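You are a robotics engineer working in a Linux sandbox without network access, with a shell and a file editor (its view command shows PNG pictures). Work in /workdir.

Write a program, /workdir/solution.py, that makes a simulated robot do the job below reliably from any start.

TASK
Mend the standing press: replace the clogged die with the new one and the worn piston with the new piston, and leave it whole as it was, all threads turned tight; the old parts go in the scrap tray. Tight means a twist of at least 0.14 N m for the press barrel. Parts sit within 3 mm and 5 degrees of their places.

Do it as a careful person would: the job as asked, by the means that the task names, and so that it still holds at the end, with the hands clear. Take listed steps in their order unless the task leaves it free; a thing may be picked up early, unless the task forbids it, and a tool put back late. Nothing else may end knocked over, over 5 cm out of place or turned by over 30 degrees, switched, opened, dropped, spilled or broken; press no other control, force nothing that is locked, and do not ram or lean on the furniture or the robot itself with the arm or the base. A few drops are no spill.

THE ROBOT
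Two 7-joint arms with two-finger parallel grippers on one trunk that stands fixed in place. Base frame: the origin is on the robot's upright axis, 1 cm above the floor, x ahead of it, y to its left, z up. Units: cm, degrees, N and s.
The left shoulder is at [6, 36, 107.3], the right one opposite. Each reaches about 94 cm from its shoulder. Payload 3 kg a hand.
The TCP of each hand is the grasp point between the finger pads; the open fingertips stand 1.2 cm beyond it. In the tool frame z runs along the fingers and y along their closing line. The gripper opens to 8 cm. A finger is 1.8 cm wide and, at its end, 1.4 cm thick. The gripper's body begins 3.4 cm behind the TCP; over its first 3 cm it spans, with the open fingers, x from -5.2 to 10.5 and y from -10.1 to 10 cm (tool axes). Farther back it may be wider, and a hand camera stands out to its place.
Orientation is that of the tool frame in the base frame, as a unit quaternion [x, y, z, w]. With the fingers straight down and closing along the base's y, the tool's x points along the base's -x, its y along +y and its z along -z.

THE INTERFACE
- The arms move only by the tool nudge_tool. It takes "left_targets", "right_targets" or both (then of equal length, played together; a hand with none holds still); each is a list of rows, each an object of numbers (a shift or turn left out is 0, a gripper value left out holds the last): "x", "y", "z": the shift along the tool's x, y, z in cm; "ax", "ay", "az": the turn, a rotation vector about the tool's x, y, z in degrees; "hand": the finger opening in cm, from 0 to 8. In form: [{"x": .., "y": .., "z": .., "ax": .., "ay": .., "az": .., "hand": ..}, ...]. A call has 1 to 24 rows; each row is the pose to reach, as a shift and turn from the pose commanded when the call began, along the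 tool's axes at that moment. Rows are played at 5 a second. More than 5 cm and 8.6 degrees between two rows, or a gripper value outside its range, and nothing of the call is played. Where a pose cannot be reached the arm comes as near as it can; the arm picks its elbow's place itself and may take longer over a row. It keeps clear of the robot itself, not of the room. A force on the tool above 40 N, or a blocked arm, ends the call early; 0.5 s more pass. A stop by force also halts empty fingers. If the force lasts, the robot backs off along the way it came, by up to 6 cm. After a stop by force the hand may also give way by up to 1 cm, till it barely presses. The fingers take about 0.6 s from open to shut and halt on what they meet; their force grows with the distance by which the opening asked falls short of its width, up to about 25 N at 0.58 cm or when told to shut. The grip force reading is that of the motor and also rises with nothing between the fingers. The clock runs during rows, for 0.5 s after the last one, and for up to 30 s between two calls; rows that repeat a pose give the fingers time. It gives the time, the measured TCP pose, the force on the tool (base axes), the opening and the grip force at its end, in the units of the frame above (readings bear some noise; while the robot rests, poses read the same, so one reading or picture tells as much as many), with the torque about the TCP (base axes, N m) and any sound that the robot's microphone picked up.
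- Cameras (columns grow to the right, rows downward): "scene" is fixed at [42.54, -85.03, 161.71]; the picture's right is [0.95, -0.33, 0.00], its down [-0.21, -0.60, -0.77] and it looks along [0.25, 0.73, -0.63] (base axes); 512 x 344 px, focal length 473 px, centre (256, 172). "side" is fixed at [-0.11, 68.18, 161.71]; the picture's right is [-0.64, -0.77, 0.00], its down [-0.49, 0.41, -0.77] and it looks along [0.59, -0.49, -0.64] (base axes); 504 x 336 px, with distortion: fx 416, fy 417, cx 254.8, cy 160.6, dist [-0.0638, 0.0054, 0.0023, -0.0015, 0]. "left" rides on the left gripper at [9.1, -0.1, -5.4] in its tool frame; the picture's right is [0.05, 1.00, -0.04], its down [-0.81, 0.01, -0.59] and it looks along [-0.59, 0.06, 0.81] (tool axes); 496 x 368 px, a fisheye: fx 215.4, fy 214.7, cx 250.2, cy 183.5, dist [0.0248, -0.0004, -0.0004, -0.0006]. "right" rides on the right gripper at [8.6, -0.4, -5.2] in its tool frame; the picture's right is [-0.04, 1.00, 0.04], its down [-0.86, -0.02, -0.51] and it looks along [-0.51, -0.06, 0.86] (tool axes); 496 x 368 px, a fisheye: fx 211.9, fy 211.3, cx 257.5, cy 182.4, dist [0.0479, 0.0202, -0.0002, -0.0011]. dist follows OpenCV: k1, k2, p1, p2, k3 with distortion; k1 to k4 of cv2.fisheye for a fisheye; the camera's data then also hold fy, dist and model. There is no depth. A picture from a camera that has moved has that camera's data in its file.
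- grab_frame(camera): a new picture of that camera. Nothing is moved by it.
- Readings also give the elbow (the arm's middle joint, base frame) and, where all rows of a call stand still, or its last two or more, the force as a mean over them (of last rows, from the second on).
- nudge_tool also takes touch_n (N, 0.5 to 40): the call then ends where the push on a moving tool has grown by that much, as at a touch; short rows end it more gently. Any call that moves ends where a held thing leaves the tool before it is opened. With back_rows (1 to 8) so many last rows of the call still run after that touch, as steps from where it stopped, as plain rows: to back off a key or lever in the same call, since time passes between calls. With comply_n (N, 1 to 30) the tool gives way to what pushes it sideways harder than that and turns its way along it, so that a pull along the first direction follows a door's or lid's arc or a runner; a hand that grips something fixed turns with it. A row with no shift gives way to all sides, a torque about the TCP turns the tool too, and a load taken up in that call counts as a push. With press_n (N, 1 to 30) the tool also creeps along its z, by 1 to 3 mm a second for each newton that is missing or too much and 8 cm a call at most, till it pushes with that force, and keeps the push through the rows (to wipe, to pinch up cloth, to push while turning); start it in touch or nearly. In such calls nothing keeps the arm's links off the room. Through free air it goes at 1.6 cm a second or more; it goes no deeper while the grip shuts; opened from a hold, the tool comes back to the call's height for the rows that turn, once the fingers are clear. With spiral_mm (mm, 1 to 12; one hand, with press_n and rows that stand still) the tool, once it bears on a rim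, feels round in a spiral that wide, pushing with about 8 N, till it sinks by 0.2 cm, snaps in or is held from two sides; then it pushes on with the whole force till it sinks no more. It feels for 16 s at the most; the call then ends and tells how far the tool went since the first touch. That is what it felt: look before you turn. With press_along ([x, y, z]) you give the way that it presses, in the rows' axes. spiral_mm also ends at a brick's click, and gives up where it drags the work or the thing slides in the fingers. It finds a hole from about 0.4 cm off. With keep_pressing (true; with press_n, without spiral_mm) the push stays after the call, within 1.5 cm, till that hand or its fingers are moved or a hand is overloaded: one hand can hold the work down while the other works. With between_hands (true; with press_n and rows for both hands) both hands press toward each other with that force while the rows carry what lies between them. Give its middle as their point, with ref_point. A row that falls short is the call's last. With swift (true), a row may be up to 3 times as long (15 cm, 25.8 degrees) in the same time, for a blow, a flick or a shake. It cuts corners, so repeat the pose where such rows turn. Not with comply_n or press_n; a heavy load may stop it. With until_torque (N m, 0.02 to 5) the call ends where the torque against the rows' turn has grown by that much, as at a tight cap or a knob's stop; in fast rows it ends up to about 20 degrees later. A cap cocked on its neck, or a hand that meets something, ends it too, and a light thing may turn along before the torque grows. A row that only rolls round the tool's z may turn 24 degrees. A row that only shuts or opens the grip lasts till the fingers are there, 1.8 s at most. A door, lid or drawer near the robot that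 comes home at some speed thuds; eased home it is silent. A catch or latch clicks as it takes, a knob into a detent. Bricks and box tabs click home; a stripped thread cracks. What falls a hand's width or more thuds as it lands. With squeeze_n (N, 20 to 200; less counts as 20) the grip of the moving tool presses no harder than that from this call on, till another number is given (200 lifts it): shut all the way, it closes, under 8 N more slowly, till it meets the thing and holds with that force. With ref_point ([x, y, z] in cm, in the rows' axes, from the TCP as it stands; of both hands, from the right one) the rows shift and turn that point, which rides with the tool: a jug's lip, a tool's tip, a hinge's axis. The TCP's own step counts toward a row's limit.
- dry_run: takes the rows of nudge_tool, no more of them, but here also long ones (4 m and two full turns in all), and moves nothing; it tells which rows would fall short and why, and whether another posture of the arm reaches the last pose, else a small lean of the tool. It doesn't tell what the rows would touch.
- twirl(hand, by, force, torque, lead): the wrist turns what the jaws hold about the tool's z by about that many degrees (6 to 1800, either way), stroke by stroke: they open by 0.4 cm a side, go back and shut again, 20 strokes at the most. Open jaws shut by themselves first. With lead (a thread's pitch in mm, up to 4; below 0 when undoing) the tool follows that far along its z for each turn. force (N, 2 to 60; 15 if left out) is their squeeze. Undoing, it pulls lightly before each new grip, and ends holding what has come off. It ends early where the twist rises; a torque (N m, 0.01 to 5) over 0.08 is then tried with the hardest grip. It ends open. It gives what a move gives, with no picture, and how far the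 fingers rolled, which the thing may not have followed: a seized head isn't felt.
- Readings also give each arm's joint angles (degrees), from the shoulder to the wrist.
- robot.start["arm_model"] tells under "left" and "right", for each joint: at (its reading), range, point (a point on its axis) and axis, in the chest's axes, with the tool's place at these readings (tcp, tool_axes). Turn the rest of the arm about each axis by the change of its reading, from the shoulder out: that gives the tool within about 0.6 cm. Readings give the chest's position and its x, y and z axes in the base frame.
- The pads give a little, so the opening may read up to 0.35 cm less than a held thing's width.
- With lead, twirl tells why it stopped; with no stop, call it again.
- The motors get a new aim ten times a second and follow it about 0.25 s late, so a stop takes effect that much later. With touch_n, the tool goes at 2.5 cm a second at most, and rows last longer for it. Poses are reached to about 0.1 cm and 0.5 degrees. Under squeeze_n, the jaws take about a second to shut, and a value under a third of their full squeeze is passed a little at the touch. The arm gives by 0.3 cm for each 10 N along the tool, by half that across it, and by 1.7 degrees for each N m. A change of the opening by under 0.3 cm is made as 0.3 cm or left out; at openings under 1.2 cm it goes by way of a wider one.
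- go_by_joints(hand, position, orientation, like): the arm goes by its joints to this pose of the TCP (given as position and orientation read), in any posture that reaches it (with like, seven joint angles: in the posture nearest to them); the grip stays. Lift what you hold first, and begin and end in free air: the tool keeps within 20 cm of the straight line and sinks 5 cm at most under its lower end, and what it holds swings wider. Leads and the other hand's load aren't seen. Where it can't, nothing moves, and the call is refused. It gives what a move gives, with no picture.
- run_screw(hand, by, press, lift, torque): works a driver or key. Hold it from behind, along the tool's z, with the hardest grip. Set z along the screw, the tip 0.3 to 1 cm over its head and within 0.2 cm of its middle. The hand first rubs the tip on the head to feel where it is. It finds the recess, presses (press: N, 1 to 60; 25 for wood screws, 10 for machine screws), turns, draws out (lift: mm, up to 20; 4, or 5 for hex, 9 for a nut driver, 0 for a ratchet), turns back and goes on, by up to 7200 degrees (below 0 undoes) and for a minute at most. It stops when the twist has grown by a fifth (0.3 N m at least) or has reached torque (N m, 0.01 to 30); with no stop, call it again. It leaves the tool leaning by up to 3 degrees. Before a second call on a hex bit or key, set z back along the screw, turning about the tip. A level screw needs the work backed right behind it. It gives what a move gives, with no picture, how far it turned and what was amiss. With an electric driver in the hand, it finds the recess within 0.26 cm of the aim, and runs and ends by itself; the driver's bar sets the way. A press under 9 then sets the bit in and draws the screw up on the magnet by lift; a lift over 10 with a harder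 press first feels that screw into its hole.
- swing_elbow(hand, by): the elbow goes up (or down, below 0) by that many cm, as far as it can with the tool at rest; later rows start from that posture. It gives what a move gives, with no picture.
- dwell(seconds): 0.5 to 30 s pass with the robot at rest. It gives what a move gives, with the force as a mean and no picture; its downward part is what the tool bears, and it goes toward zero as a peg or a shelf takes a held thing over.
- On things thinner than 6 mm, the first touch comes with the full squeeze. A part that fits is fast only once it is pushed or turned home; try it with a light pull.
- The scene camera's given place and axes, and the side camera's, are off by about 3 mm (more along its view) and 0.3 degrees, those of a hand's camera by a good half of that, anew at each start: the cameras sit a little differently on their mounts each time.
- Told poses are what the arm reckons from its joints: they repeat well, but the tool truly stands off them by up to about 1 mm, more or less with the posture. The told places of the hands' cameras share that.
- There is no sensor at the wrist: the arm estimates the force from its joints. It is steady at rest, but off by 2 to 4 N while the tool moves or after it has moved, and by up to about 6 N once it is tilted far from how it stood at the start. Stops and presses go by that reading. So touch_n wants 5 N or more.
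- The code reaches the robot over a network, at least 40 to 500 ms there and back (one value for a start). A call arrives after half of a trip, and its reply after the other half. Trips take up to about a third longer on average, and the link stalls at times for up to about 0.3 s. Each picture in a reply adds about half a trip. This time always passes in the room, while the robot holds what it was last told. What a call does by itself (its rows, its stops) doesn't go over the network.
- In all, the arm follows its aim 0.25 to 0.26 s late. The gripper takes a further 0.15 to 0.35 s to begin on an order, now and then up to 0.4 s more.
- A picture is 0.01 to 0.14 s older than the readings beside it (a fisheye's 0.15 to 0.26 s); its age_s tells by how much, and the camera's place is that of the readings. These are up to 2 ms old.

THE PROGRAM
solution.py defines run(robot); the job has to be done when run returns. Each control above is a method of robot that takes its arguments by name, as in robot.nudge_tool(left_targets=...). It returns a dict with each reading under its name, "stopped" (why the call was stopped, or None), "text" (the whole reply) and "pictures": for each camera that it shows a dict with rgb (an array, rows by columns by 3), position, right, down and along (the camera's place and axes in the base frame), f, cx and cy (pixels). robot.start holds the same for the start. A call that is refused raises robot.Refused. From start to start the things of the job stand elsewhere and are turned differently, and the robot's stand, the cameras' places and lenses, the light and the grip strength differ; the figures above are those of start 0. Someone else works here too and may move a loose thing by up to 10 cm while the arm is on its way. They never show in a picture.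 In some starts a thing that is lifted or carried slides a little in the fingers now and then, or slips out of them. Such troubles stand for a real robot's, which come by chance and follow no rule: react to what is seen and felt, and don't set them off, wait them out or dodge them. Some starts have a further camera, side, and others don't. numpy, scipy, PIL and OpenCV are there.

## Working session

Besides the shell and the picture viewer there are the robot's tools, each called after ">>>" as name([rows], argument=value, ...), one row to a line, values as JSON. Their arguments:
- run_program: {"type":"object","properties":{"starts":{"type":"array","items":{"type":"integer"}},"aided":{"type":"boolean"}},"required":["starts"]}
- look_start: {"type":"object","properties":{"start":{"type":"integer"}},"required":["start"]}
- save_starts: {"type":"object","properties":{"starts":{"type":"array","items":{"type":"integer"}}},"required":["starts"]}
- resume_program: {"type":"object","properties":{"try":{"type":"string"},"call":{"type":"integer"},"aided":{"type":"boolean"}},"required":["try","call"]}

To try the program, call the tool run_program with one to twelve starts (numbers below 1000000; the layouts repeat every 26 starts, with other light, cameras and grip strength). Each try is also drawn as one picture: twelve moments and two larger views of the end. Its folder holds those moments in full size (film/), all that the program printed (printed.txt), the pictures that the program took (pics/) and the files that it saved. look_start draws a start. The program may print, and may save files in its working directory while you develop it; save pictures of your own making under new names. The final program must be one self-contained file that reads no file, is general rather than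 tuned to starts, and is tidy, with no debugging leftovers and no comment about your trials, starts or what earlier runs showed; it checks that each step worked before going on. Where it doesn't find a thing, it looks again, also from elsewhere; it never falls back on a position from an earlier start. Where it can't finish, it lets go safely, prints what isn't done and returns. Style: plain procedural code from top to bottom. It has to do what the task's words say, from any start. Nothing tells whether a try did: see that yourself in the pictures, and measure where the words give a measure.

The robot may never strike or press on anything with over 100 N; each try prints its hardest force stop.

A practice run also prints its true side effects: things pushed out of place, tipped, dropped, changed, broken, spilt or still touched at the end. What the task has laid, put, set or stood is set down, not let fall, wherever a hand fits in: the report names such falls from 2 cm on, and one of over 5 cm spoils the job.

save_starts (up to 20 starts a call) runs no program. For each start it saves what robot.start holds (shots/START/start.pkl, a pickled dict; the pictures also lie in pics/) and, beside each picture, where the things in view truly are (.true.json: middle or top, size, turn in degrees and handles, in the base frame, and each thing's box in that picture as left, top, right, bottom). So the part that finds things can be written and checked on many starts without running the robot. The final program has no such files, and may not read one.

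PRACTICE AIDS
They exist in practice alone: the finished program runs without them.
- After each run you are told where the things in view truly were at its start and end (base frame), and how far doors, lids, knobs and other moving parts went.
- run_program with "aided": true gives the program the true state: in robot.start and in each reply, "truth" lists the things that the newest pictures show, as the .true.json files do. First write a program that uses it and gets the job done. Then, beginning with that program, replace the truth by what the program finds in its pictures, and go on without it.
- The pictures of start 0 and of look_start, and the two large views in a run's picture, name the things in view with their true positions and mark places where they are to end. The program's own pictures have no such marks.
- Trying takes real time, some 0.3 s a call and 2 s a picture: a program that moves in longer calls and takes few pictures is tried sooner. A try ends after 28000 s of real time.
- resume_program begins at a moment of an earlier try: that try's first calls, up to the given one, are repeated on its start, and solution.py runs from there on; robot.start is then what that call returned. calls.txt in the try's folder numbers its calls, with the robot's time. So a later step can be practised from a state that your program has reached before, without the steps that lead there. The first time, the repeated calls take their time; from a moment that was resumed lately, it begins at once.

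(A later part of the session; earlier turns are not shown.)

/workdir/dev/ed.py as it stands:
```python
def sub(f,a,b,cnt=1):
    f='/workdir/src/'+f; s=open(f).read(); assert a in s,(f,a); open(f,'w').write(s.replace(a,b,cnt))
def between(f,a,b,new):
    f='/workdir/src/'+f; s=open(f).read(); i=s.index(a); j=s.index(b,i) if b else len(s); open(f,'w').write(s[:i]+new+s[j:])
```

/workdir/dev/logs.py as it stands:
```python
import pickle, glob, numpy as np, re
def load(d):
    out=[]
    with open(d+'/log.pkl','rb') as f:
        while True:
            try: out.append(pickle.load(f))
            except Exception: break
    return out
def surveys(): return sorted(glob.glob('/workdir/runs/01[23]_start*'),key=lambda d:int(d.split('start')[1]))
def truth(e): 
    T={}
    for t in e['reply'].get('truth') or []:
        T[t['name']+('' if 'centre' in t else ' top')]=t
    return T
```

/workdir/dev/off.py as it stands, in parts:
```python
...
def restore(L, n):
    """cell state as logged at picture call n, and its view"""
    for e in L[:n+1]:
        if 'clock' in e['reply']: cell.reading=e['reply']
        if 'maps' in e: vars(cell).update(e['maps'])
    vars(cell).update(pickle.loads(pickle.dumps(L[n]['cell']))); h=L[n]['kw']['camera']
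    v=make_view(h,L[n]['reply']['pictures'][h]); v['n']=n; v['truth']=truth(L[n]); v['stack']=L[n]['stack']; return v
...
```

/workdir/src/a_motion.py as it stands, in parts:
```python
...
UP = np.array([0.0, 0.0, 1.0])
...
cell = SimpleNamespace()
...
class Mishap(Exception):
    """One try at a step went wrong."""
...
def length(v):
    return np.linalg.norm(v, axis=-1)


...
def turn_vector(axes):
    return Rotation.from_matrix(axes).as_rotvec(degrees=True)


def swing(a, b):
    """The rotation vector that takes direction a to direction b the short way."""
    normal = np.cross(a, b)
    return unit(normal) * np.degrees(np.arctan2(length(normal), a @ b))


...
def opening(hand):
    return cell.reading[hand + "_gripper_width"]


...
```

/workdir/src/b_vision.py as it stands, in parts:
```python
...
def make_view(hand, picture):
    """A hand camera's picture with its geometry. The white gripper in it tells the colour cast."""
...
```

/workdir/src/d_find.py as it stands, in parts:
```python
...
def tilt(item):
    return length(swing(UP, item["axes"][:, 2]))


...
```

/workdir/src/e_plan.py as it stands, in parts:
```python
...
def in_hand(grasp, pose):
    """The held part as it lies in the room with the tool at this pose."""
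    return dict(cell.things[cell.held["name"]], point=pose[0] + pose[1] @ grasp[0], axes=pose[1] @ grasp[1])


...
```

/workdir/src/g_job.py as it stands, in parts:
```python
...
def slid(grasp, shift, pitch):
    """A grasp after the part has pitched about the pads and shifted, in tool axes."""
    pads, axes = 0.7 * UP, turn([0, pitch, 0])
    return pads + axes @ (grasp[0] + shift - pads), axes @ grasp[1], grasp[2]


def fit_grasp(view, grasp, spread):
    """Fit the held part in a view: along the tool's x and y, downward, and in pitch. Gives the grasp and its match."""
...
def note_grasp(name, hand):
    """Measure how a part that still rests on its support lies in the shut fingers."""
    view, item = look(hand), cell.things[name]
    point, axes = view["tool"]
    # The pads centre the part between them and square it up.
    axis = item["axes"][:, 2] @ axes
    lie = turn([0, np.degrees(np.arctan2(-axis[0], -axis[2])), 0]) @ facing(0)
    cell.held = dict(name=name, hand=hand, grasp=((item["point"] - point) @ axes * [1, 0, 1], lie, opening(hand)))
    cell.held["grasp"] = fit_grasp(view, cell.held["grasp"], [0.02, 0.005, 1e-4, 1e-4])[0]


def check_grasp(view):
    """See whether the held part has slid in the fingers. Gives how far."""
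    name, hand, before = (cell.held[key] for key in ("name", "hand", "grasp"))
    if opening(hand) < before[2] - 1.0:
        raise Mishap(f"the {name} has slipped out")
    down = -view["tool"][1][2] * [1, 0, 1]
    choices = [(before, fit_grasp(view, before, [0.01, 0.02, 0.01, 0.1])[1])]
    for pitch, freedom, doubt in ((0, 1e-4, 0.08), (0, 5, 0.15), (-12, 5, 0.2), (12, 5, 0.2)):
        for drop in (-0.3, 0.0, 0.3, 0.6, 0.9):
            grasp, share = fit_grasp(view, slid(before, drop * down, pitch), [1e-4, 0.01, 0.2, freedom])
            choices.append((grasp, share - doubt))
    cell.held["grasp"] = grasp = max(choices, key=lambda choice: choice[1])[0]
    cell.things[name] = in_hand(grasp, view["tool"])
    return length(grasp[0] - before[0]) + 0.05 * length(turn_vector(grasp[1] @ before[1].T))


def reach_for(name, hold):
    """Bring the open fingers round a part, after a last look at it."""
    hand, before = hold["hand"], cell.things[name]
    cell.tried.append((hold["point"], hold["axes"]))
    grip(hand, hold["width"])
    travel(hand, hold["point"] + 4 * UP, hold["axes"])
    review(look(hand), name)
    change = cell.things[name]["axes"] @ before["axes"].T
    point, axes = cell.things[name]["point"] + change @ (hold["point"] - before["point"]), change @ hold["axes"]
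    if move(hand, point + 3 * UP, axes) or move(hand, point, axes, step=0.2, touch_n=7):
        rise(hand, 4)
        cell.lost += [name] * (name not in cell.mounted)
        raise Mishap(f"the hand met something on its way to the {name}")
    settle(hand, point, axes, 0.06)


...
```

```bash
cd /workdir && sed -n '/== install bar/,$p' runs/018_start125/out.txt | grep -v "lower left\|stroke" | tr -s ' ' | cut -c1-150 | head -36;  sed -n '/== install new die/,/== tighten/p' runs/018_start125/out.txt | grep -v "stroke" | tr -s ' ' | cut -c1-150 | head -36
```

```text
671 == install barrel t1226
671 == pick barrel left lean0 c0.0 t1226
676 refit barrel [-0.01 -0. 0. ] t0.0 0.71
676 refit new piston [-0.02 0.03 0. ] t0.0 0.87
682 grasp [ 0.02 -0. 3.65] p0.0 w3.01 true [-0.09 0. 3.54] 0
684 == mate barrel t1247
687 check_grasp -> 0.20
687 grasp [ 0.02 -0.01 3.44] p0.0 w3.01 true [-0.05 0. 3.55] 0
687 press [-0.1 -0.02 0. ] 0.78
719 press [0.15 0.09 0. ] 0.68
809 press [ 0.09 -0. 0. ] 0.33
809 press [0.23 0.01 0. ] 0.75
816 feel left -> -0.01
817 == install new piston t1466
817 == pick new piston left lean0 c0.0 t1466
822 refit block [ 0.01 -0.03 -0. ] t0.0 0.88
822 refit new piston [ 0.02 -0. 0. ] t0.0 0.73
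827 grasp [0.04 0. 3.21] p-0.0 w2.84 true [ 0.12 -0.04 3.12] 0
829 == mate new piston t1486
833 check_grasp -> 0.00
833 grasp [0.04 0. 3.21] p-0.0 w2.84 true [0.1 0.03 3.13] 0
833 press [-0.07 0.04 0. ] 0.84
850 feel left -> 0.01
851 == install bar t1530
851 == pick bar left lean0 c1.4 t1530
854 refit bar [0.16 0.06 0. ] t0.0 0.28
install bar: not seen in place: bar
855 == seek bar t1537
865 locate bar -> [63.36 11.72 73.85] t0 0.91
874 locate bar -> [63.34 11.74 73.85] t0 0.93
875 == install bar t1581
875 == pick bar left lean0 c5.4 t1581
878 refit bar [ 0.02 -0.03 0. ] t0.0 0.91
883 grasp [-3.37 0. 0.73] p-0.2 w2.92 true [-3.44 0.02 0.68] 0
885 == mate bar t1610
888 check_grasp -> 0.16
579 == install new die t1081
579 == pick new die left lean0 c0.5 t1081
584 refit barrel [ 0.23 -0.01 0. ] t0.0 0.84
584 refit block [ 0.05 0.15 -0. ] t0.0 0.79
584 refit new die [-0.02 0.16 0. ] t0.0 0.80
589 grasp [-0.01 -0. 1.06] p0.2 w2.84 true [0.08 0.02 0.92] 0
591 == mate new die t1105
595 check_grasp -> 0.30
595 grasp [-0.03 0. 0.94] p-3.2 w2.84 true [ 0.06 -0. 0.86] 0
595 press [0.05 0.12 0. ] 0.73
602 lower left -> -0.08
609 lower left -> -0.10
616 lower left -> -0.04
623 lower left -> -0.03
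630 lower left -> -0.13
637 lower left -> -0.03
644 lower left -> -0.11
649 check_grasp -> 0.00
649 grasp [-0.03 0. 0.94] p-3.2 w2.84 true [0.1 0.01 0.91] 3
649 press [ 0.01 -0.01 0. ] 0.75
652 lower left -> -0.05
659 lower left -> -0.34
660 lower left -> 0.03
669 lower left -> 0.00
670 feel left -> 0.00
671 == tighten barrel t1226
```

```bash
cd /workdir && cat > dev/mk_grasps.py <<'E'
exec(open('dev/off.py').read())
out=[]
for d in sorted(glob.glob('runs/01[6-9]_*')+glob.glob('runs/02*')):
    L=load(d); T={}; ref=None
    for e in L:
        T.update(truth(e))
        if e['name']=='grab_frame' and e['cell']['held'] is not None and e['stack'][-2] in ('mate','set_down') or e['name']=='grab_frame' and e['stack'][-2]=='note_grasp':
            v=restore(L,e['n'])
            if not T: continue
            c={k:x for k,x in vars(cell).items() if k not in ('bare','top','clutter','in_reach')}; c['reading']={k:x for k,x in c['reading'].items() if k!='pictures'}
            rec=dict(tag=d[5:],n=e['n'],cell=c,pic=e['reply']['pictures'][v['hand']],hand=v['hand'],T=dict(T),where=e['stack'][-2])
            if e['stack'][-2]=='note_grasp': ref=rec
            else: out.append((ref,rec))
    del L
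pickle.dump(out,open('dev/grasps.pkl','wb')); print(len(out))
E
python dev/mk_grasps.py; cat > dev/t_slide.py <<'E'
exec(open('dev/off.py').read())
G=pickle.load(open('dev/grasps.pkl','rb')); seen=set()
def use(r):
    vars(cell).update(pickle.loads(pickle.dumps(r['cell']))); return make_view(r['hand'],r['pic'])
for ref,rec in G:
    if (ref['tag'],ref['n']) in seen: continue
    seen.add((ref['tag'],ref['n']))
    v0=use(ref); v=use(rec); name=cell.held['name']; tn={'bar':'press bar','barrel':'press barrel'}.get(name,name)
    if opening(rec['hand'])<1: continue
    t0,t1=((r['T'][tn]['centre']-w['tool'][0])@w['tool'][1] for r,w in ((ref,v0),(rec,v)))
    g0=cell.held['grasp']; s=check_grasp(v); g=cell.held['grasp']
    if s>0 or length(t1-t0)>.2 or abs(rec['T'][tn]['tilt']-tilt(in_hand(g0,v['tool'])))>1.5:
        print(rec['tag'],rec['n'],name,rec['where'],'true',t1-t0,'tilt %d (%.0f)'%(rec['T'][tn]['tilt'],tilt(in_hand(g0,v['tool']))),'est',g[0]-g0[0],'p%.1f'%turn_vector(g[1]@g0[1].T)[1],'lean %.0f'%length(swing(-UP,v['tool'][1][:,2])))
print(len(seen))
E
python dev/t_slide.py
```

```text
267
016_start11 259 barrel set_down true [-0.   -0.08 -0.09] tilt 1 (0) est [ 0.    0.02 -0.13] p-0.0 lean 0
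016_start2 286 clogged die set_down true [-0.08  0.02 -0.01] tilt 12 (12) est [-0.01 -0.   -0.07] p-0.0 lean 12
016_start20 106 bar set_down true [-0.12 -0.23  0.09] tilt 0 (0) est [ 0.   -0.   -0.14] p0.0 lean 0
016_start20 134 worn piston set_down true [-0.    0.02  0.  ] tilt 0 (0) est [-0.07  0.01  0.09] p-2.0 lean 20
016_start20 262 barrel set_down true [-0.08  0.02 -0.  ] tilt 0 (0) est [ 0.   -0.   -0.24] p0.0 lean 0
016_start22 314 new die set_down true [ 0.07 -0.1   0.05] tilt 0 (0) est [ 0.   -0.   -0.09] p-2.7 lean 10
016_start22 341 new die mate true [ 0.1  -0.09  0.  ] tilt 0 (0) est [-0.01  0.   -0.04] p-3.1 lean 0
016_start3 309 new die mate true [-0.04 -0.01  0.02] tilt 0 (0) est [-0.02  0.   -0.02] p-2.9 lean 0
016_start4 97 bar set_down true [0.03 0.01 0.45] tilt 4 (0) est [0.03 0.03 0.46] p4.1 lean 0
016_start4 126 worn piston set_down true [ 0.04 -0.02  0.06] tilt 0 (0) est [-0.08 -0.   -0.01] p-1.8 lean 10
016_start4 286 clogged die set_down true [0.13 0.06 0.07] tilt 12 (12) est [-0.   -0.   -0.09] p0.0 lean 3
016_start6 250 barrel set_down true [ 0.03 -0.07 -0.05] tilt 0 (0) est [-0.   -0.01 -0.09] p0.0 lean 0
016_start6 302 new die mate true [0.04 0.02 0.02] tilt 0 (0) est [-0.03 -0.    0.03] p-3.2 lean 0
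016_start9 319 new die mate true [-0.05 -0.    0.02] tilt 0 (0) est [-0.01  0.   -0.05] p-2.5 lean 0
016_start9 372 barrel set_down true [-0.05  0.01  0.02] tilt 1 (0) est [-0.05 -0.   -0.13] p-0.0 lean 20
016_start9 558 new piston set_down true [-0.    0.02 -0.02] tilt 0 (0) est [-0.09 -0.01 -0.03] p-1.7 lean 10
016_start9 580 new piston mate true [0.04 0.   0.27] tilt 0 (0) est [-0.    0.    0.25] p-0.0 lean 0
017_start10 311 new die mate true [ 0.04 -0.05  0.03] tilt 0 (0) est [-0.02  0.   -0.01] p-2.6 lean 0
017_start10 347 barrel mate true [-0.01 -0.01  0.58] tilt 0 (0) est [ 0.   -0.01  0.66] p0.0 lean 0
017_start11 251 barrel set_down true [-0.09 -0.03 -0.  ] tilt 0 (0) est [-0.    0.   -0.12] p-0.0 lean 0
017_start11 277 clogged die set_down true [ 0.11 -0.09  0.12] tilt 24 (24) est [-0.21  0.    0.36] p-3.3 lean 24
017_start11 323 new die mate true [-0.06  0.1   0.03] tilt 0 (0) est [-0.01 -0.   -0.05] p-2.6 lean 0
017_start17 122 worn piston set_down true [-0.04 -0.02  0.12] tilt 1 (0) est [-0.05  0.01  0.22] p-2.5 lean 20
017_start17 385 new die mate true [-0.02  0.04 -0.  ] tilt 0 (0) est [-0.02  0.   -0.03] p-2.6 lean 0
017_start2 306 new die mate true [ 0.06 -0.05 -0.02] tilt 0 (0) est [-0.02  0.    0.01] p-2.4 lean 0
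017_start2 522 new piston set_down true [0.01 0.02 0.08] tilt 0 (0) est [-0.11 -0.    0.  ] p-2.0 lean 40
017_start20 125 worn piston set_down true [ 0.01  0.06 -0.01] tilt 1 (0) est [-0.09 -0.01  0.1 ] p-2.4 lean 20
017_start20 263 barrel set_down true [-0.12 -0.04  0.02] tilt 0 (0) est [-0.    0.01 -0.16] p0.0 lean 0
017_start20 289 clogged die set_down true [-0.08 -0.18  0.02] tilt 12 (12) est [-0.   -0.   -0.06] p-1.9 lean 12
017_start20 365 new die set_down true [-0.    0.2  -0.04] tilt 3 (0) est [ 0.01  0.01 -0.08] p-0.0 lean 10
017_start20 396 new die mate true [-0.07  0.   -0.  ] tilt 0 (0) est [-0.03  0.   -0.02] p-4.2 lean 0
017_start20 469 barrel mate true [-0.1  -0.01 -0.02] tilt 0 (0) est [ 0.    0.   -0.15] p0.0 lean 0
017_start20 680 new piston set_down true [-0.23 -0.09  0.77] tilt 88 (88) est [-0.12  0.    0.87] p0.0 lean 8
017_start22 305 new die set_down true [0.07 0.02 0.29] tilt 2 (0) est [-0.06  0.    0.19] p-2.0 lean 10
017_start22 330 new die mate true [-0.08 -0.01 -0.  ] tilt 0 (0) est [-0.02 -0.   -0.07] p-3.0 lean 0
017_start22 544 new piston set_down true [-0.14 -0.05 -0.03] tilt 87 (88) est [-0.01  0.    0.  ] p2.2 lean 2
017_start22 609 new piston mate true [-0.09  0.01 -0.03] tilt 1 (0) est [ 0.    0.   -0.08] p-0.0 lean 0
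017_start3 302 new die mate true [ 0.   -0.07  0.17] tilt 0 (0) est [0.   0.   0.21] p-0.0 lean 0
017_start3 469 new piston mate true [-0.05 -0.02 -0.01] tilt 0 (0) est [-0.05  0.   -0.06] p-1.2 lean 0
017_start4 113 worn piston set_down true [ 0.04  0.02 -0.01] tilt 1 (0) est [-0.09  0.02 -0.04] p-1.9 lean 10
017_start4 336 new die set_down true [0.02 0.03 0.06] tilt 0 (0) est [-0.02 -0.   -0.1 ] p-0.0 lean 10
017_start4 361 new die mate true [0.03 0.05 0.83] tilt 0 (0) est [-0.06 -0.    0.77] p-3.2 lean 0
017_start4 480 new die mate true [ 0.04 -0.02 -0.03] tilt 0 (0) est [-0.01  0.   -0.08] p-2.7 lean 0
017_start4 649 new piston set_down true [-0.06  0.07 -0.02] tilt 88 (88) est [-0.02  0.01  0.09] p1.8 lean 12
017_start4 809 bar mate true [0.04 0.03 0.43] tilt 3 (0) est [0.01 0.03 0.34] p3.7 lean 1
017_start6 306 new die mate true [-0.02  0.02 -0.07] tilt 0 (0) est [-0.01  0.   -0.07] p-2.5 lean 0
017_start8 163 worn piston set_down true [0.03 0.07 0.03] tilt 0 (0) est [-0.07 -0.02 -0.05] p-1.6 lean 10
017_start8 313 clogged die set_down true [0.08 0.12 0.  ] tilt 0 (0) est [ 0.   -0.01 -0.1 ] p0.0 lean 0
017_start8 341 clogged die set_down true [ 0.01 -0.03 -0.05] tilt 0 (0) est [-0.02  0.   -0.05] p-2.6 lean 0
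017_start8 371 new die mate true [0.1  0.04 0.32] tilt 0 (0) est [-0.03 -0.01  0.25] p-2.7 lean 0
017_start8 413 barrel mate true [-0.07 -0.03 -0.02] tilt 0 (0) est [ 0.    0.   -0.14] p0.0 lean 0
018_start105 314 new die mate true [0.04 0.03 0.06] tilt 0 (0) est [-0.02 -0.   -0.02] p-2.7 lean 0
018_start113 323 new die mate true [-0.03  0.04  0.02] tilt 0 (0) est [-0.02  0.    0.01] p-2.7 lean 0
018_start113 487 new piston set_down true [-0.09 -0.02  0.09] tilt 0 (0) est [-0.1  -0.02 -0.02] p-2.0 lean 10
018_start116 126 worn piston set_down true [ 0.05  0.07 -0.02] tilt 0 (0) est [-0.07  0.    0.08] p-1.4 lean 0
018_start116 278 clogged die set_down true [ 0.03 -0.01 -0.01] tilt 0 (0) est [-0.01  0.    0.09] p-1.8 lean 0
018_start116 307 new die mate true [-0.03  0.02  0.04] tilt 0 (0) est [-0.02 -0.   -0.04] p-2.8 lean 0
018_start118 296 new die mate true [ 0.06 -0.08  0.02] tilt 1 (0) est [-0.02 -0.   -0.08] p-3.0 lean 0
018_start118 709 bar mate true [-0.07  0.05  0.02] tilt 0 (0) est [-0.   -0.02 -0.09] p-0.0 lean 0
018_start122 111 worn piston set_down true [ 0.04 -0.05 -0.06] tilt 0 (0) est [-0.09  0.   -0.04] p-1.9 lean 10
018_start122 265 clogged die set_down true [ 0.04 -0.17  0.02] tilt 12 (12) est [ 0.01 -0.   -0.1 ] p-1.8 lean 12
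018_start122 300 new die mate true [-0.01  0.01  0.05] tilt 0 (0) est [-0.02 -0.   -0.04] p-2.3 lean 0
018_start123 265 barrel set_down true [ 0.01 -0.1   0.01] tilt 0 (0) est [ 0.    0.   -0.14] p0.0 lean 0
018_start123 321 new die mate true [ 0.1  -0.18 -0.02] tilt 0 (0) est [-0.02 -0.   -0.05] p-2.9 lean 0
018_start123 509 new piston mate true [ 0.02 -0.02  0.04] tilt 0 (0) est [ 0.   -0.   -0.25] p-0.0 lean 0
018_start123 653 bar mate true [0.   0.06 0.07] tilt 9 (0) est [0. 0. 0.] p0.0 lean 0
018_start124 98 bar set_down true [ 0.06 -0.07  0.46] tilt 4 (0) est [ 0.03 -0.01  0.49] p4.2 lean 0
018_start124 250 barrel set_down true [-0.01 -0.01  0.53] tilt 0 (0) est [0.   0.   0.41] p0.0 lean 0
018_start124 282 clogged die set_down true [ 0.12 -0.05  0.  ] tilt 22 (24) est [0.03 0.   0.07] p-0.0 lean 24
018_start124 325 new die set_down true [0.03 0.03 0.02] tilt 1 (0) est [ 0.02 -0.    0.13] p-0.0 lean 9
018_start124 355 new die mate true [ 0.06 -0.01  0.  ] tilt 0 (0) est [-0.02  0.    0.  ] p-2.5 lean 0
018_start124 534 new piston set_down true [-0.08 -0.03  0.11] tilt 87 (88) est [-0.03 -0.01  0.23] p-2.3 lean 8
018_start124 569 new piston set_down true [ 0.01 -0.06  0.08] tilt 1 (0) est [ 0.08 -0.    0.09] p-0.0 lean 39
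018_start125 96 bar set_down true [-0.06  0.04  0.41] tilt 3 (0) est [0.01 0.   0.24] p3.0 lean 0
018_start125 557 clogged die set_down true [-0.01 -0.09  0.04] tilt 12 (12) est [-0.02 -0.01 -0.03] p-2.2 lean 2
018_start125 595 new die mate true [-0.01 -0.02 -0.06] tilt 0 (0) est [-0.02  0.   -0.12] p-3.5 lean 0
018_start125 687 barrel mate true [ 0.04 -0.    0.01] tilt 0 (0) est [-0.   -0.01 -0.2 ] p-0.0 lean 0
018_start125 888 bar mate true [ 0.06 -0.04  0.03] tilt 0 (0) est [-0.   -0.   -0.13] p0.8 lean 0
018_start127 246 barrel set_down true [0.   0.02 0.01] tilt 1 (0) est [-0.    0.   -0.18] p-0.0 lean 0
018_start127 303 new die mate true [-0.04  0.01 -0.06] tilt 0 (0) est [-0.02  0.   -0.05] p-2.7 lean 0
018_start127 395 barrel set_down true [ 0.07 -0.05  0.04] tilt 4 (0) est [0. 0. 0.] p0.0 lean 50
018_start128 313 new die mate true [ 0.01 -0.05  0.07] tilt 0 (0) est [-0.02 -0.    0.02] p-2.6 lean 0
241
```

```bash
cd /workdir && cat dev/ed.py && python - <<'E'
exec(open('/workdir/dev/ed.py').read())
sub('g_job.py','''    cell.held["grasp"] = fit_grasp(view, cell.held["grasp"], [0.02, 0.005, 1e-4, 1e-4])[0]
''','''    cell.held["grasp"] = cell.held["seen"] = fit_grasp(view, cell.held["grasp"], [0.02, 0.005, 1e-4, 1e-4])[0]
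    for _ in range(3):
        cell.held["seen"] = fit_grasp(view, cell.held["seen"], [1e-4, 0.01, 0.2, 5])[0]
''')
between('g_job.py','def check_grasp','def reach_for','''def grasp_change(before, after):
    return length(after[0] - before[0]) + 0.05 * length(turn_vector(after[1] @ before[1].T))


def check_grasp(view):
    """See whether the held part has slid in the fingers since it was last seen. Gives how far."""
    name, hand, grasp, before = (cell.held[key] for key in ("name", "hand", "grasp", "seen"))
    if opening(hand) < grasp[2] - 1.0:
        raise Mishap(f"the {name} has slipped out")
    down = -view["tool"][1][2] * [1, 0, 1]
    choices = [(before, fit_grasp(view, before, [0.01, 0.02, 0.01, 0.1])[1])]
    for pitch, freedom, doubt in ((0, 1e-4, 0.08), (0, 5, 0.15), (-12, 5, 0.2), (12, 5, 0.2)):
        for drop in (-0.3, 0.0, 0.3, 0.6, 0.9):
            after, share = fit_grasp(view, slid(before, drop * down, pitch), [1e-4, 0.01, 0.2, freedom])
            choices.append((after, share - doubt))
    after = max(choices, key=lambda choice: choice[1])[0]
    if grasp_change(before, after) > 0.15:
        change = after[1] @ before[1].T
        cell.held.update(grasp=(after[0] + change @ (grasp[0] - before[0]), change @ grasp[1], grasp[2]), seen=after)
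    cell.things[name] = in_hand(cell.held["grasp"], view["tool"])
    return grasp_change(before, after)


''')
E
cat > dev/t_slide.py <<'E'
exec(open('dev/off.py').read())
G=pickle.load(open('dev/grasps.pkl','rb')); seen=set()
def use(r):
    vars(cell).update(pickle.loads(pickle.dumps(r['cell']))); return make_view(r['hand'],r['pic'])
for ref,rec in G:
    if (ref['tag'],ref['n']) in seen: continue
    seen.add((ref['tag'],ref['n'])); name=rec['cell']['held']['name']
    v0=use(ref); look=lambda h:v0; note_grasp(name,ref['hand']); held=cell.held
    v=use(rec); cell.held=held; tn={'bar':'press bar','barrel':'press barrel'}.get(name,name)
    if opening(rec['hand'])<1: continue
    t0,t1=((r['T'][tn]['centre']-w['tool'][0])@w['tool'][1] for r,w in ((ref,v0),(rec,v)))
    g0=cell.held['grasp']; s=check_grasp(v); g=cell.held['grasp']
    if s>0 or length(t1-t0)>.25 or abs(rec['T'][tn]['tilt']-tilt(in_hand(g0,v['tool'])))>1.5:
        print(rec['tag'][2:],rec['n'],name,rec['where'][:4],'true',(t1-t0)[::2],'tilt %d (%.0f)'%(rec['T'][tn]['tilt'],tilt(in_hand(g0,v['tool']))),'est %.2f'%s,(g[0]-g0[0])[::2],'p%.1f'%turn_vector(g[1]@g0[1].T)[1])
print(len(seen))
E
python dev/t_slide.py
```

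```text
def sub(f,a,b,cnt=1):
    f='/workdir/src/'+f; s=open(f).read(); assert a in s,(f,a); open(f,'w').write(s.replace(a,b,cnt))
def between(f,a,b,new):
    f='/workdir/src/'+f; s=open(f).read(); i=s.index(a); j=s.index(b,i) if b else len(s); open(f,'w').write(s[:i]+new+s[j:])
6_start11 126 worn piston set_ true [0.03 0.02] tilt 0 (0) est 0.70 [-0.34 -0.03] p-7.0
6_start20 106 bar set_ true [-0.12  0.09] tilt 0 (0) est 0.00 [0. 0.] p0.0
6_start22 287 clogged die set_ true [ 0.01 -0.06] tilt 0 (0) est 0.31 [-0.03  0.11] p-3.9
6_start22 314 new die set_ true [0.07 0.05] tilt 0 (0) est 0.08 [0. 0.] p0.0
6_start3 256 barrel set_ true [0.01 0.01] tilt 1 (0) est 0.12 [0. 0.] p0.0
6_start4 97 bar set_ true [0.03 0.45] tilt 4 (0) est 0.66 [0.03 0.46] p4.0
6_start4 286 clogged die set_ true [0.13 0.07] tilt 12 (12) est 0.06 [0. 0.] p0.0
6_start6 276 clogged die set_ true [-0.01  0.01] tilt 0 (0) est 0.06 [0. 0.] p0.0
6_start9 280 clogged die set_ true [ 0.01 -0.07] tilt 12 (12) est 0.20 [-0.    0.08] p-2.4
6_start9 580 new piston mate true [0.04 0.27] tilt 0 (0) est 0.27 [-0.    0.27] p-0.0
7_start10 347 barrel mate true [-0.01  0.58] tilt 0 (0) est 0.68 [0.   0.68] p-0.0
7_start11 118 worn piston set_ true [0.   0.06] tilt 0 (0) est 0.72 [-0.37 -0.05] p-7.0
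7_start11 277 clogged die set_ true [0.11 0.12] tilt 24 (24) est 0.68 [-0.24  0.38] p-4.6
7_start17 281 clogged die set_ true [0.06 0.1 ] tilt 0 (0) est 0.06 [0. 0.] p0.0
7_start17 385 new die mate true [-0.02 -0.  ] tilt 0 (0) est 0.26 [-0.03  0.07] p-3.6
7_start2 306 new die mate true [ 0.06 -0.02] tilt 0 (0) est 0.09 [0. 0.] p0.0
7_start20 125 worn piston set_ true [ 0.01 -0.01] tilt 1 (0) est 0.26 [-0.13 -0.04] p-2.3
7_start20 365 new die set_ true [-0.   -0.04] tilt 3 (0) est 0.00 [0. 0.] p0.0
7_start20 680 new piston set_ true [-0.23  0.77] tilt 88 (88) est 0.93 [-0.13  0.92] p0.0
7_start22 119 worn piston set_ true [ 0.02 -0.02] tilt 0 (0) est 0.26 [-0.12 -0.02] p-2.7
7_start22 305 new die set_ true [0.07 0.29] tilt 2 (0) est 0.30 [-0.05  0.29] p0.0
7_start22 330 new die mate true [-0.08 -0.  ] tilt 0 (0) est 0.22 [-0.03  0.04] p-3.5
7_start3 111 worn piston set_ true [-0.01  0.1 ] tilt 1 (0) est 0.45 [-0.18  0.15] p-4.2
7_start3 302 new die mate true [0.   0.17] tilt 0 (0) est 0.20 [0.  0.2] p-0.0
7_start4 336 new die set_ true [0.02 0.06] tilt 0 (0) est 0.59 [0.1 0.1] p9.0
7_start4 361 new die mate true [0.03 0.83] tilt 0 (0) est 0.82 [0.   0.82] p-0.0
7_start4 809 bar mate true [0.04 0.43] tilt 3 (0) est 0.59 [0.02 0.41] p3.5
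7_start8 371 new die mate true [0.1  0.32] tilt 0 (0) est 0.33 [-0.    0.33] p0.0
8_start116 126 worn piston set_ true [ 0.05 -0.02] tilt 0 (0) est 0.18 [-0.08  0.06] p-1.6
8_start116 278 clogged die set_ true [ 0.03 -0.01] tilt 0 (0) est 0.05 [0. 0.] p0.0
8_start122 265 clogged die set_ true [0.04 0.02] tilt 12 (12) est 0.07 [0. 0.] p0.0
8_start123 321 new die mate true [ 0.1  -0.02] tilt 0 (0) est 0.05 [0. 0.] p0.0
8_start123 509 new piston mate true [0.02 0.04] tilt 0 (0) est 0.10 [0. 0.] p0.0
8_start123 653 bar mate true [0.   0.07] tilt 9 (0) est 0.00 [0. 0.] p0.0
8_start124 98 bar set_ true [0.06 0.46] tilt 4 (0) est 0.89 [0.04 0.62] p5.5
8_start124 250 barrel set_ true [-0.01  0.53] tilt 0 (0) est 0.55 [0.   0.55] p0.0
8_start124 282 clogged die set_ true [0.12 0.  ] tilt 22 (24) est 0.05 [0. 0.] p0.0
8_start124 325 new die set_ true [0.03 0.02] tilt 1 (0) est 0.06 [0. 0.] p0.0
8_start124 534 new piston set_ true [-0.08  0.11] tilt 87 (88) est 0.35 [-0.03  0.23] p-2.4
8_start124 569 new piston set_ true [0.01 0.08] tilt 1 (0) est 0.20 [0.12 0.03] p1.4
8_start125 96 bar set_ true [-0.06  0.41] tilt 3 (0) est 0.53 [0.02 0.36] p3.4
8_start125 687 barrel mate true [0.04 0.01] tilt 0 (0) est 0.17 [-0.09 -0.03] p-1.7
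8_start127 303 new die mate true [-0.04 -0.06] tilt 0 (0) est 0.06 [0. 0.] p0.0
8_start127 395 barrel set_ true [0.07 0.04] tilt 4 (0) est 0.00 [0. 0.] p0.0
241
```

```bash
cd /workdir && python - <<'E'
exec(open('/workdir/dev/ed.py').read())
sub('g_job.py','''    cell.held["grasp"] = cell.held["seen"] = fit_grasp(view, cell.held["grasp"], [0.02, 0.005, 1e-4, 1e-4])[0]
    for _ in range(3):
        cell.held["seen"] = fit_grasp(view, cell.held["seen"], [1e-4, 0.01, 0.2, 5])[0]
''','''    cell.held["grasp"] = fit_grasp(view, cell.held["grasp"], [0.02, 0.005, 1e-4, 1e-4])[0]
    cell.held["seen"] = fit_grasp(view, cell.held["grasp"], [1e-4, 0.01, 0.2, 1e-4])[0]
''')
between('g_job.py','def grasp_change','def reach_for','''def check_grasp(view):
    """See whether the held part has slid in the fingers since it was last seen. Gives how far."""
    name, hand, grasp, before = (cell.held[key] for key in ("name", "hand", "grasp", "seen"))
    if opening(hand) < grasp[2] - 1.0:
        raise Mishap(f"the {name} has slipped out")
    down = -view["tool"][1][2] * [1, 0, 1]
    choices = [(before, 0.0, fit_grasp(view, before, [0.01, 0.02, 0.01, 0.1])[1])]
    for pitch, freedom, doubt in ((0, 1e-4, 0.08), (0, 5, 0.15), (-12, 5, 0.2), (12, 5, 0.2)):
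        for drop in (-0.3, 0.0, 0.3, 0.6, 0.9):
            after, share = fit_grasp(view, slid(before, drop * down, pitch), [1e-4, 0.01, 0.2, freedom])
            tipped = length(turn_vector(after[1] @ before[1].T))
            # A slight pitch shows reliably only on the long bar.
            if name == "bar" or not 0.1 < tipped < 4.5:
                choices.append((after, length(after[0] - before[0]) + 0.05 * tipped, share - doubt))
    after, slide, _ = max(choices, key=lambda choice: choice[2])
    if slide > 0.15:
        change = after[1] @ before[1].T
        cell.held.update(grasp=(after[0] + change @ (grasp[0] - before[0]), change @ grasp[1], grasp[2]), seen=after)
    cell.things[name] = in_hand(cell.held["grasp"], view["tool"])
    return slide


''')
E
sed -i 's/if s>0 or/if s>0.15 or/' dev/t_slide.py; python dev/t_slide.py
```

```text
6_start20 106 bar set_ true [-0.12  0.09] tilt 0 (0) est 0.00 [0. 0.] p0.0
6_start4 97 bar set_ true [0.03 0.45] tilt 4 (0) est 0.68 [0.03 0.47] p4.1
6_start9 580 new piston mate true [0.04 0.27] tilt 0 (0) est 0.26 [-0.    0.26] p-0.0
7_start10 347 barrel mate true [-0.01  0.58] tilt 0 (0) est 0.66 [0.   0.66] p0.0
7_start11 277 clogged die set_ true [0.11 0.12] tilt 24 (24) est 0.76 [-0.29  0.42] p-4.9
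7_start20 365 new die set_ true [-0.   -0.04] tilt 3 (0) est 0.00 [0. 0.] p0.0
7_start20 680 new piston set_ true [-0.23  0.77] tilt 88 (88) est 0.91 [-0.13  0.9 ] p0.0
7_start22 305 new die set_ true [0.07 0.29] tilt 2 (0) est 0.20 [-0.03  0.2 ] p-0.0
7_start3 302 new die mate true [0.   0.17] tilt 0 (0) est 0.29 [0.   0.29] p-0.0
7_start4 336 new die set_ true [0.02 0.06] tilt 0 (0) est 0.49 [0.09 0.17] p5.8
7_start4 361 new die mate true [0.03 0.83] tilt 0 (0) est 0.79 [0.   0.79] p0.0
7_start4 809 bar mate true [0.04 0.43] tilt 3 (0) est 0.62 [0.02 0.43] p3.7
7_start8 371 new die mate true [0.1  0.32] tilt 0 (0) est 0.34 [-0.    0.34] p-0.0
8_start123 509 new piston mate true [0.02 0.04] tilt 0 (0) est 0.21 [ 0.   -0.21] p-0.0
8_start123 653 bar mate true [0.   0.07] tilt 9 (0) est 0.00 [0. 0.] p0.0
8_start124 98 bar set_ true [0.06 0.46] tilt 4 (0) est 0.67 [0.03 0.46] p4.2
8_start124 250 barrel set_ true [-0.01  0.53] tilt 0 (0) est 0.55 [0.   0.55] p0.0
8_start124 282 clogged die set_ true [0.12 0.  ] tilt 22 (24) est 0.08 [0. 0.] p0.0
8_start124 534 new piston set_ true [-0.08  0.11] tilt 87 (88) est 0.16 [-0.02  0.16] p-0.0
8_start125 96 bar set_ true [-0.06  0.41] tilt 3 (0) est 0.44 [0.01 0.29] p3.0
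8_start127 395 barrel set_ true [0.07 0.04] tilt 4 (0) est 0.00 [0. 0.] p0.0
241
```

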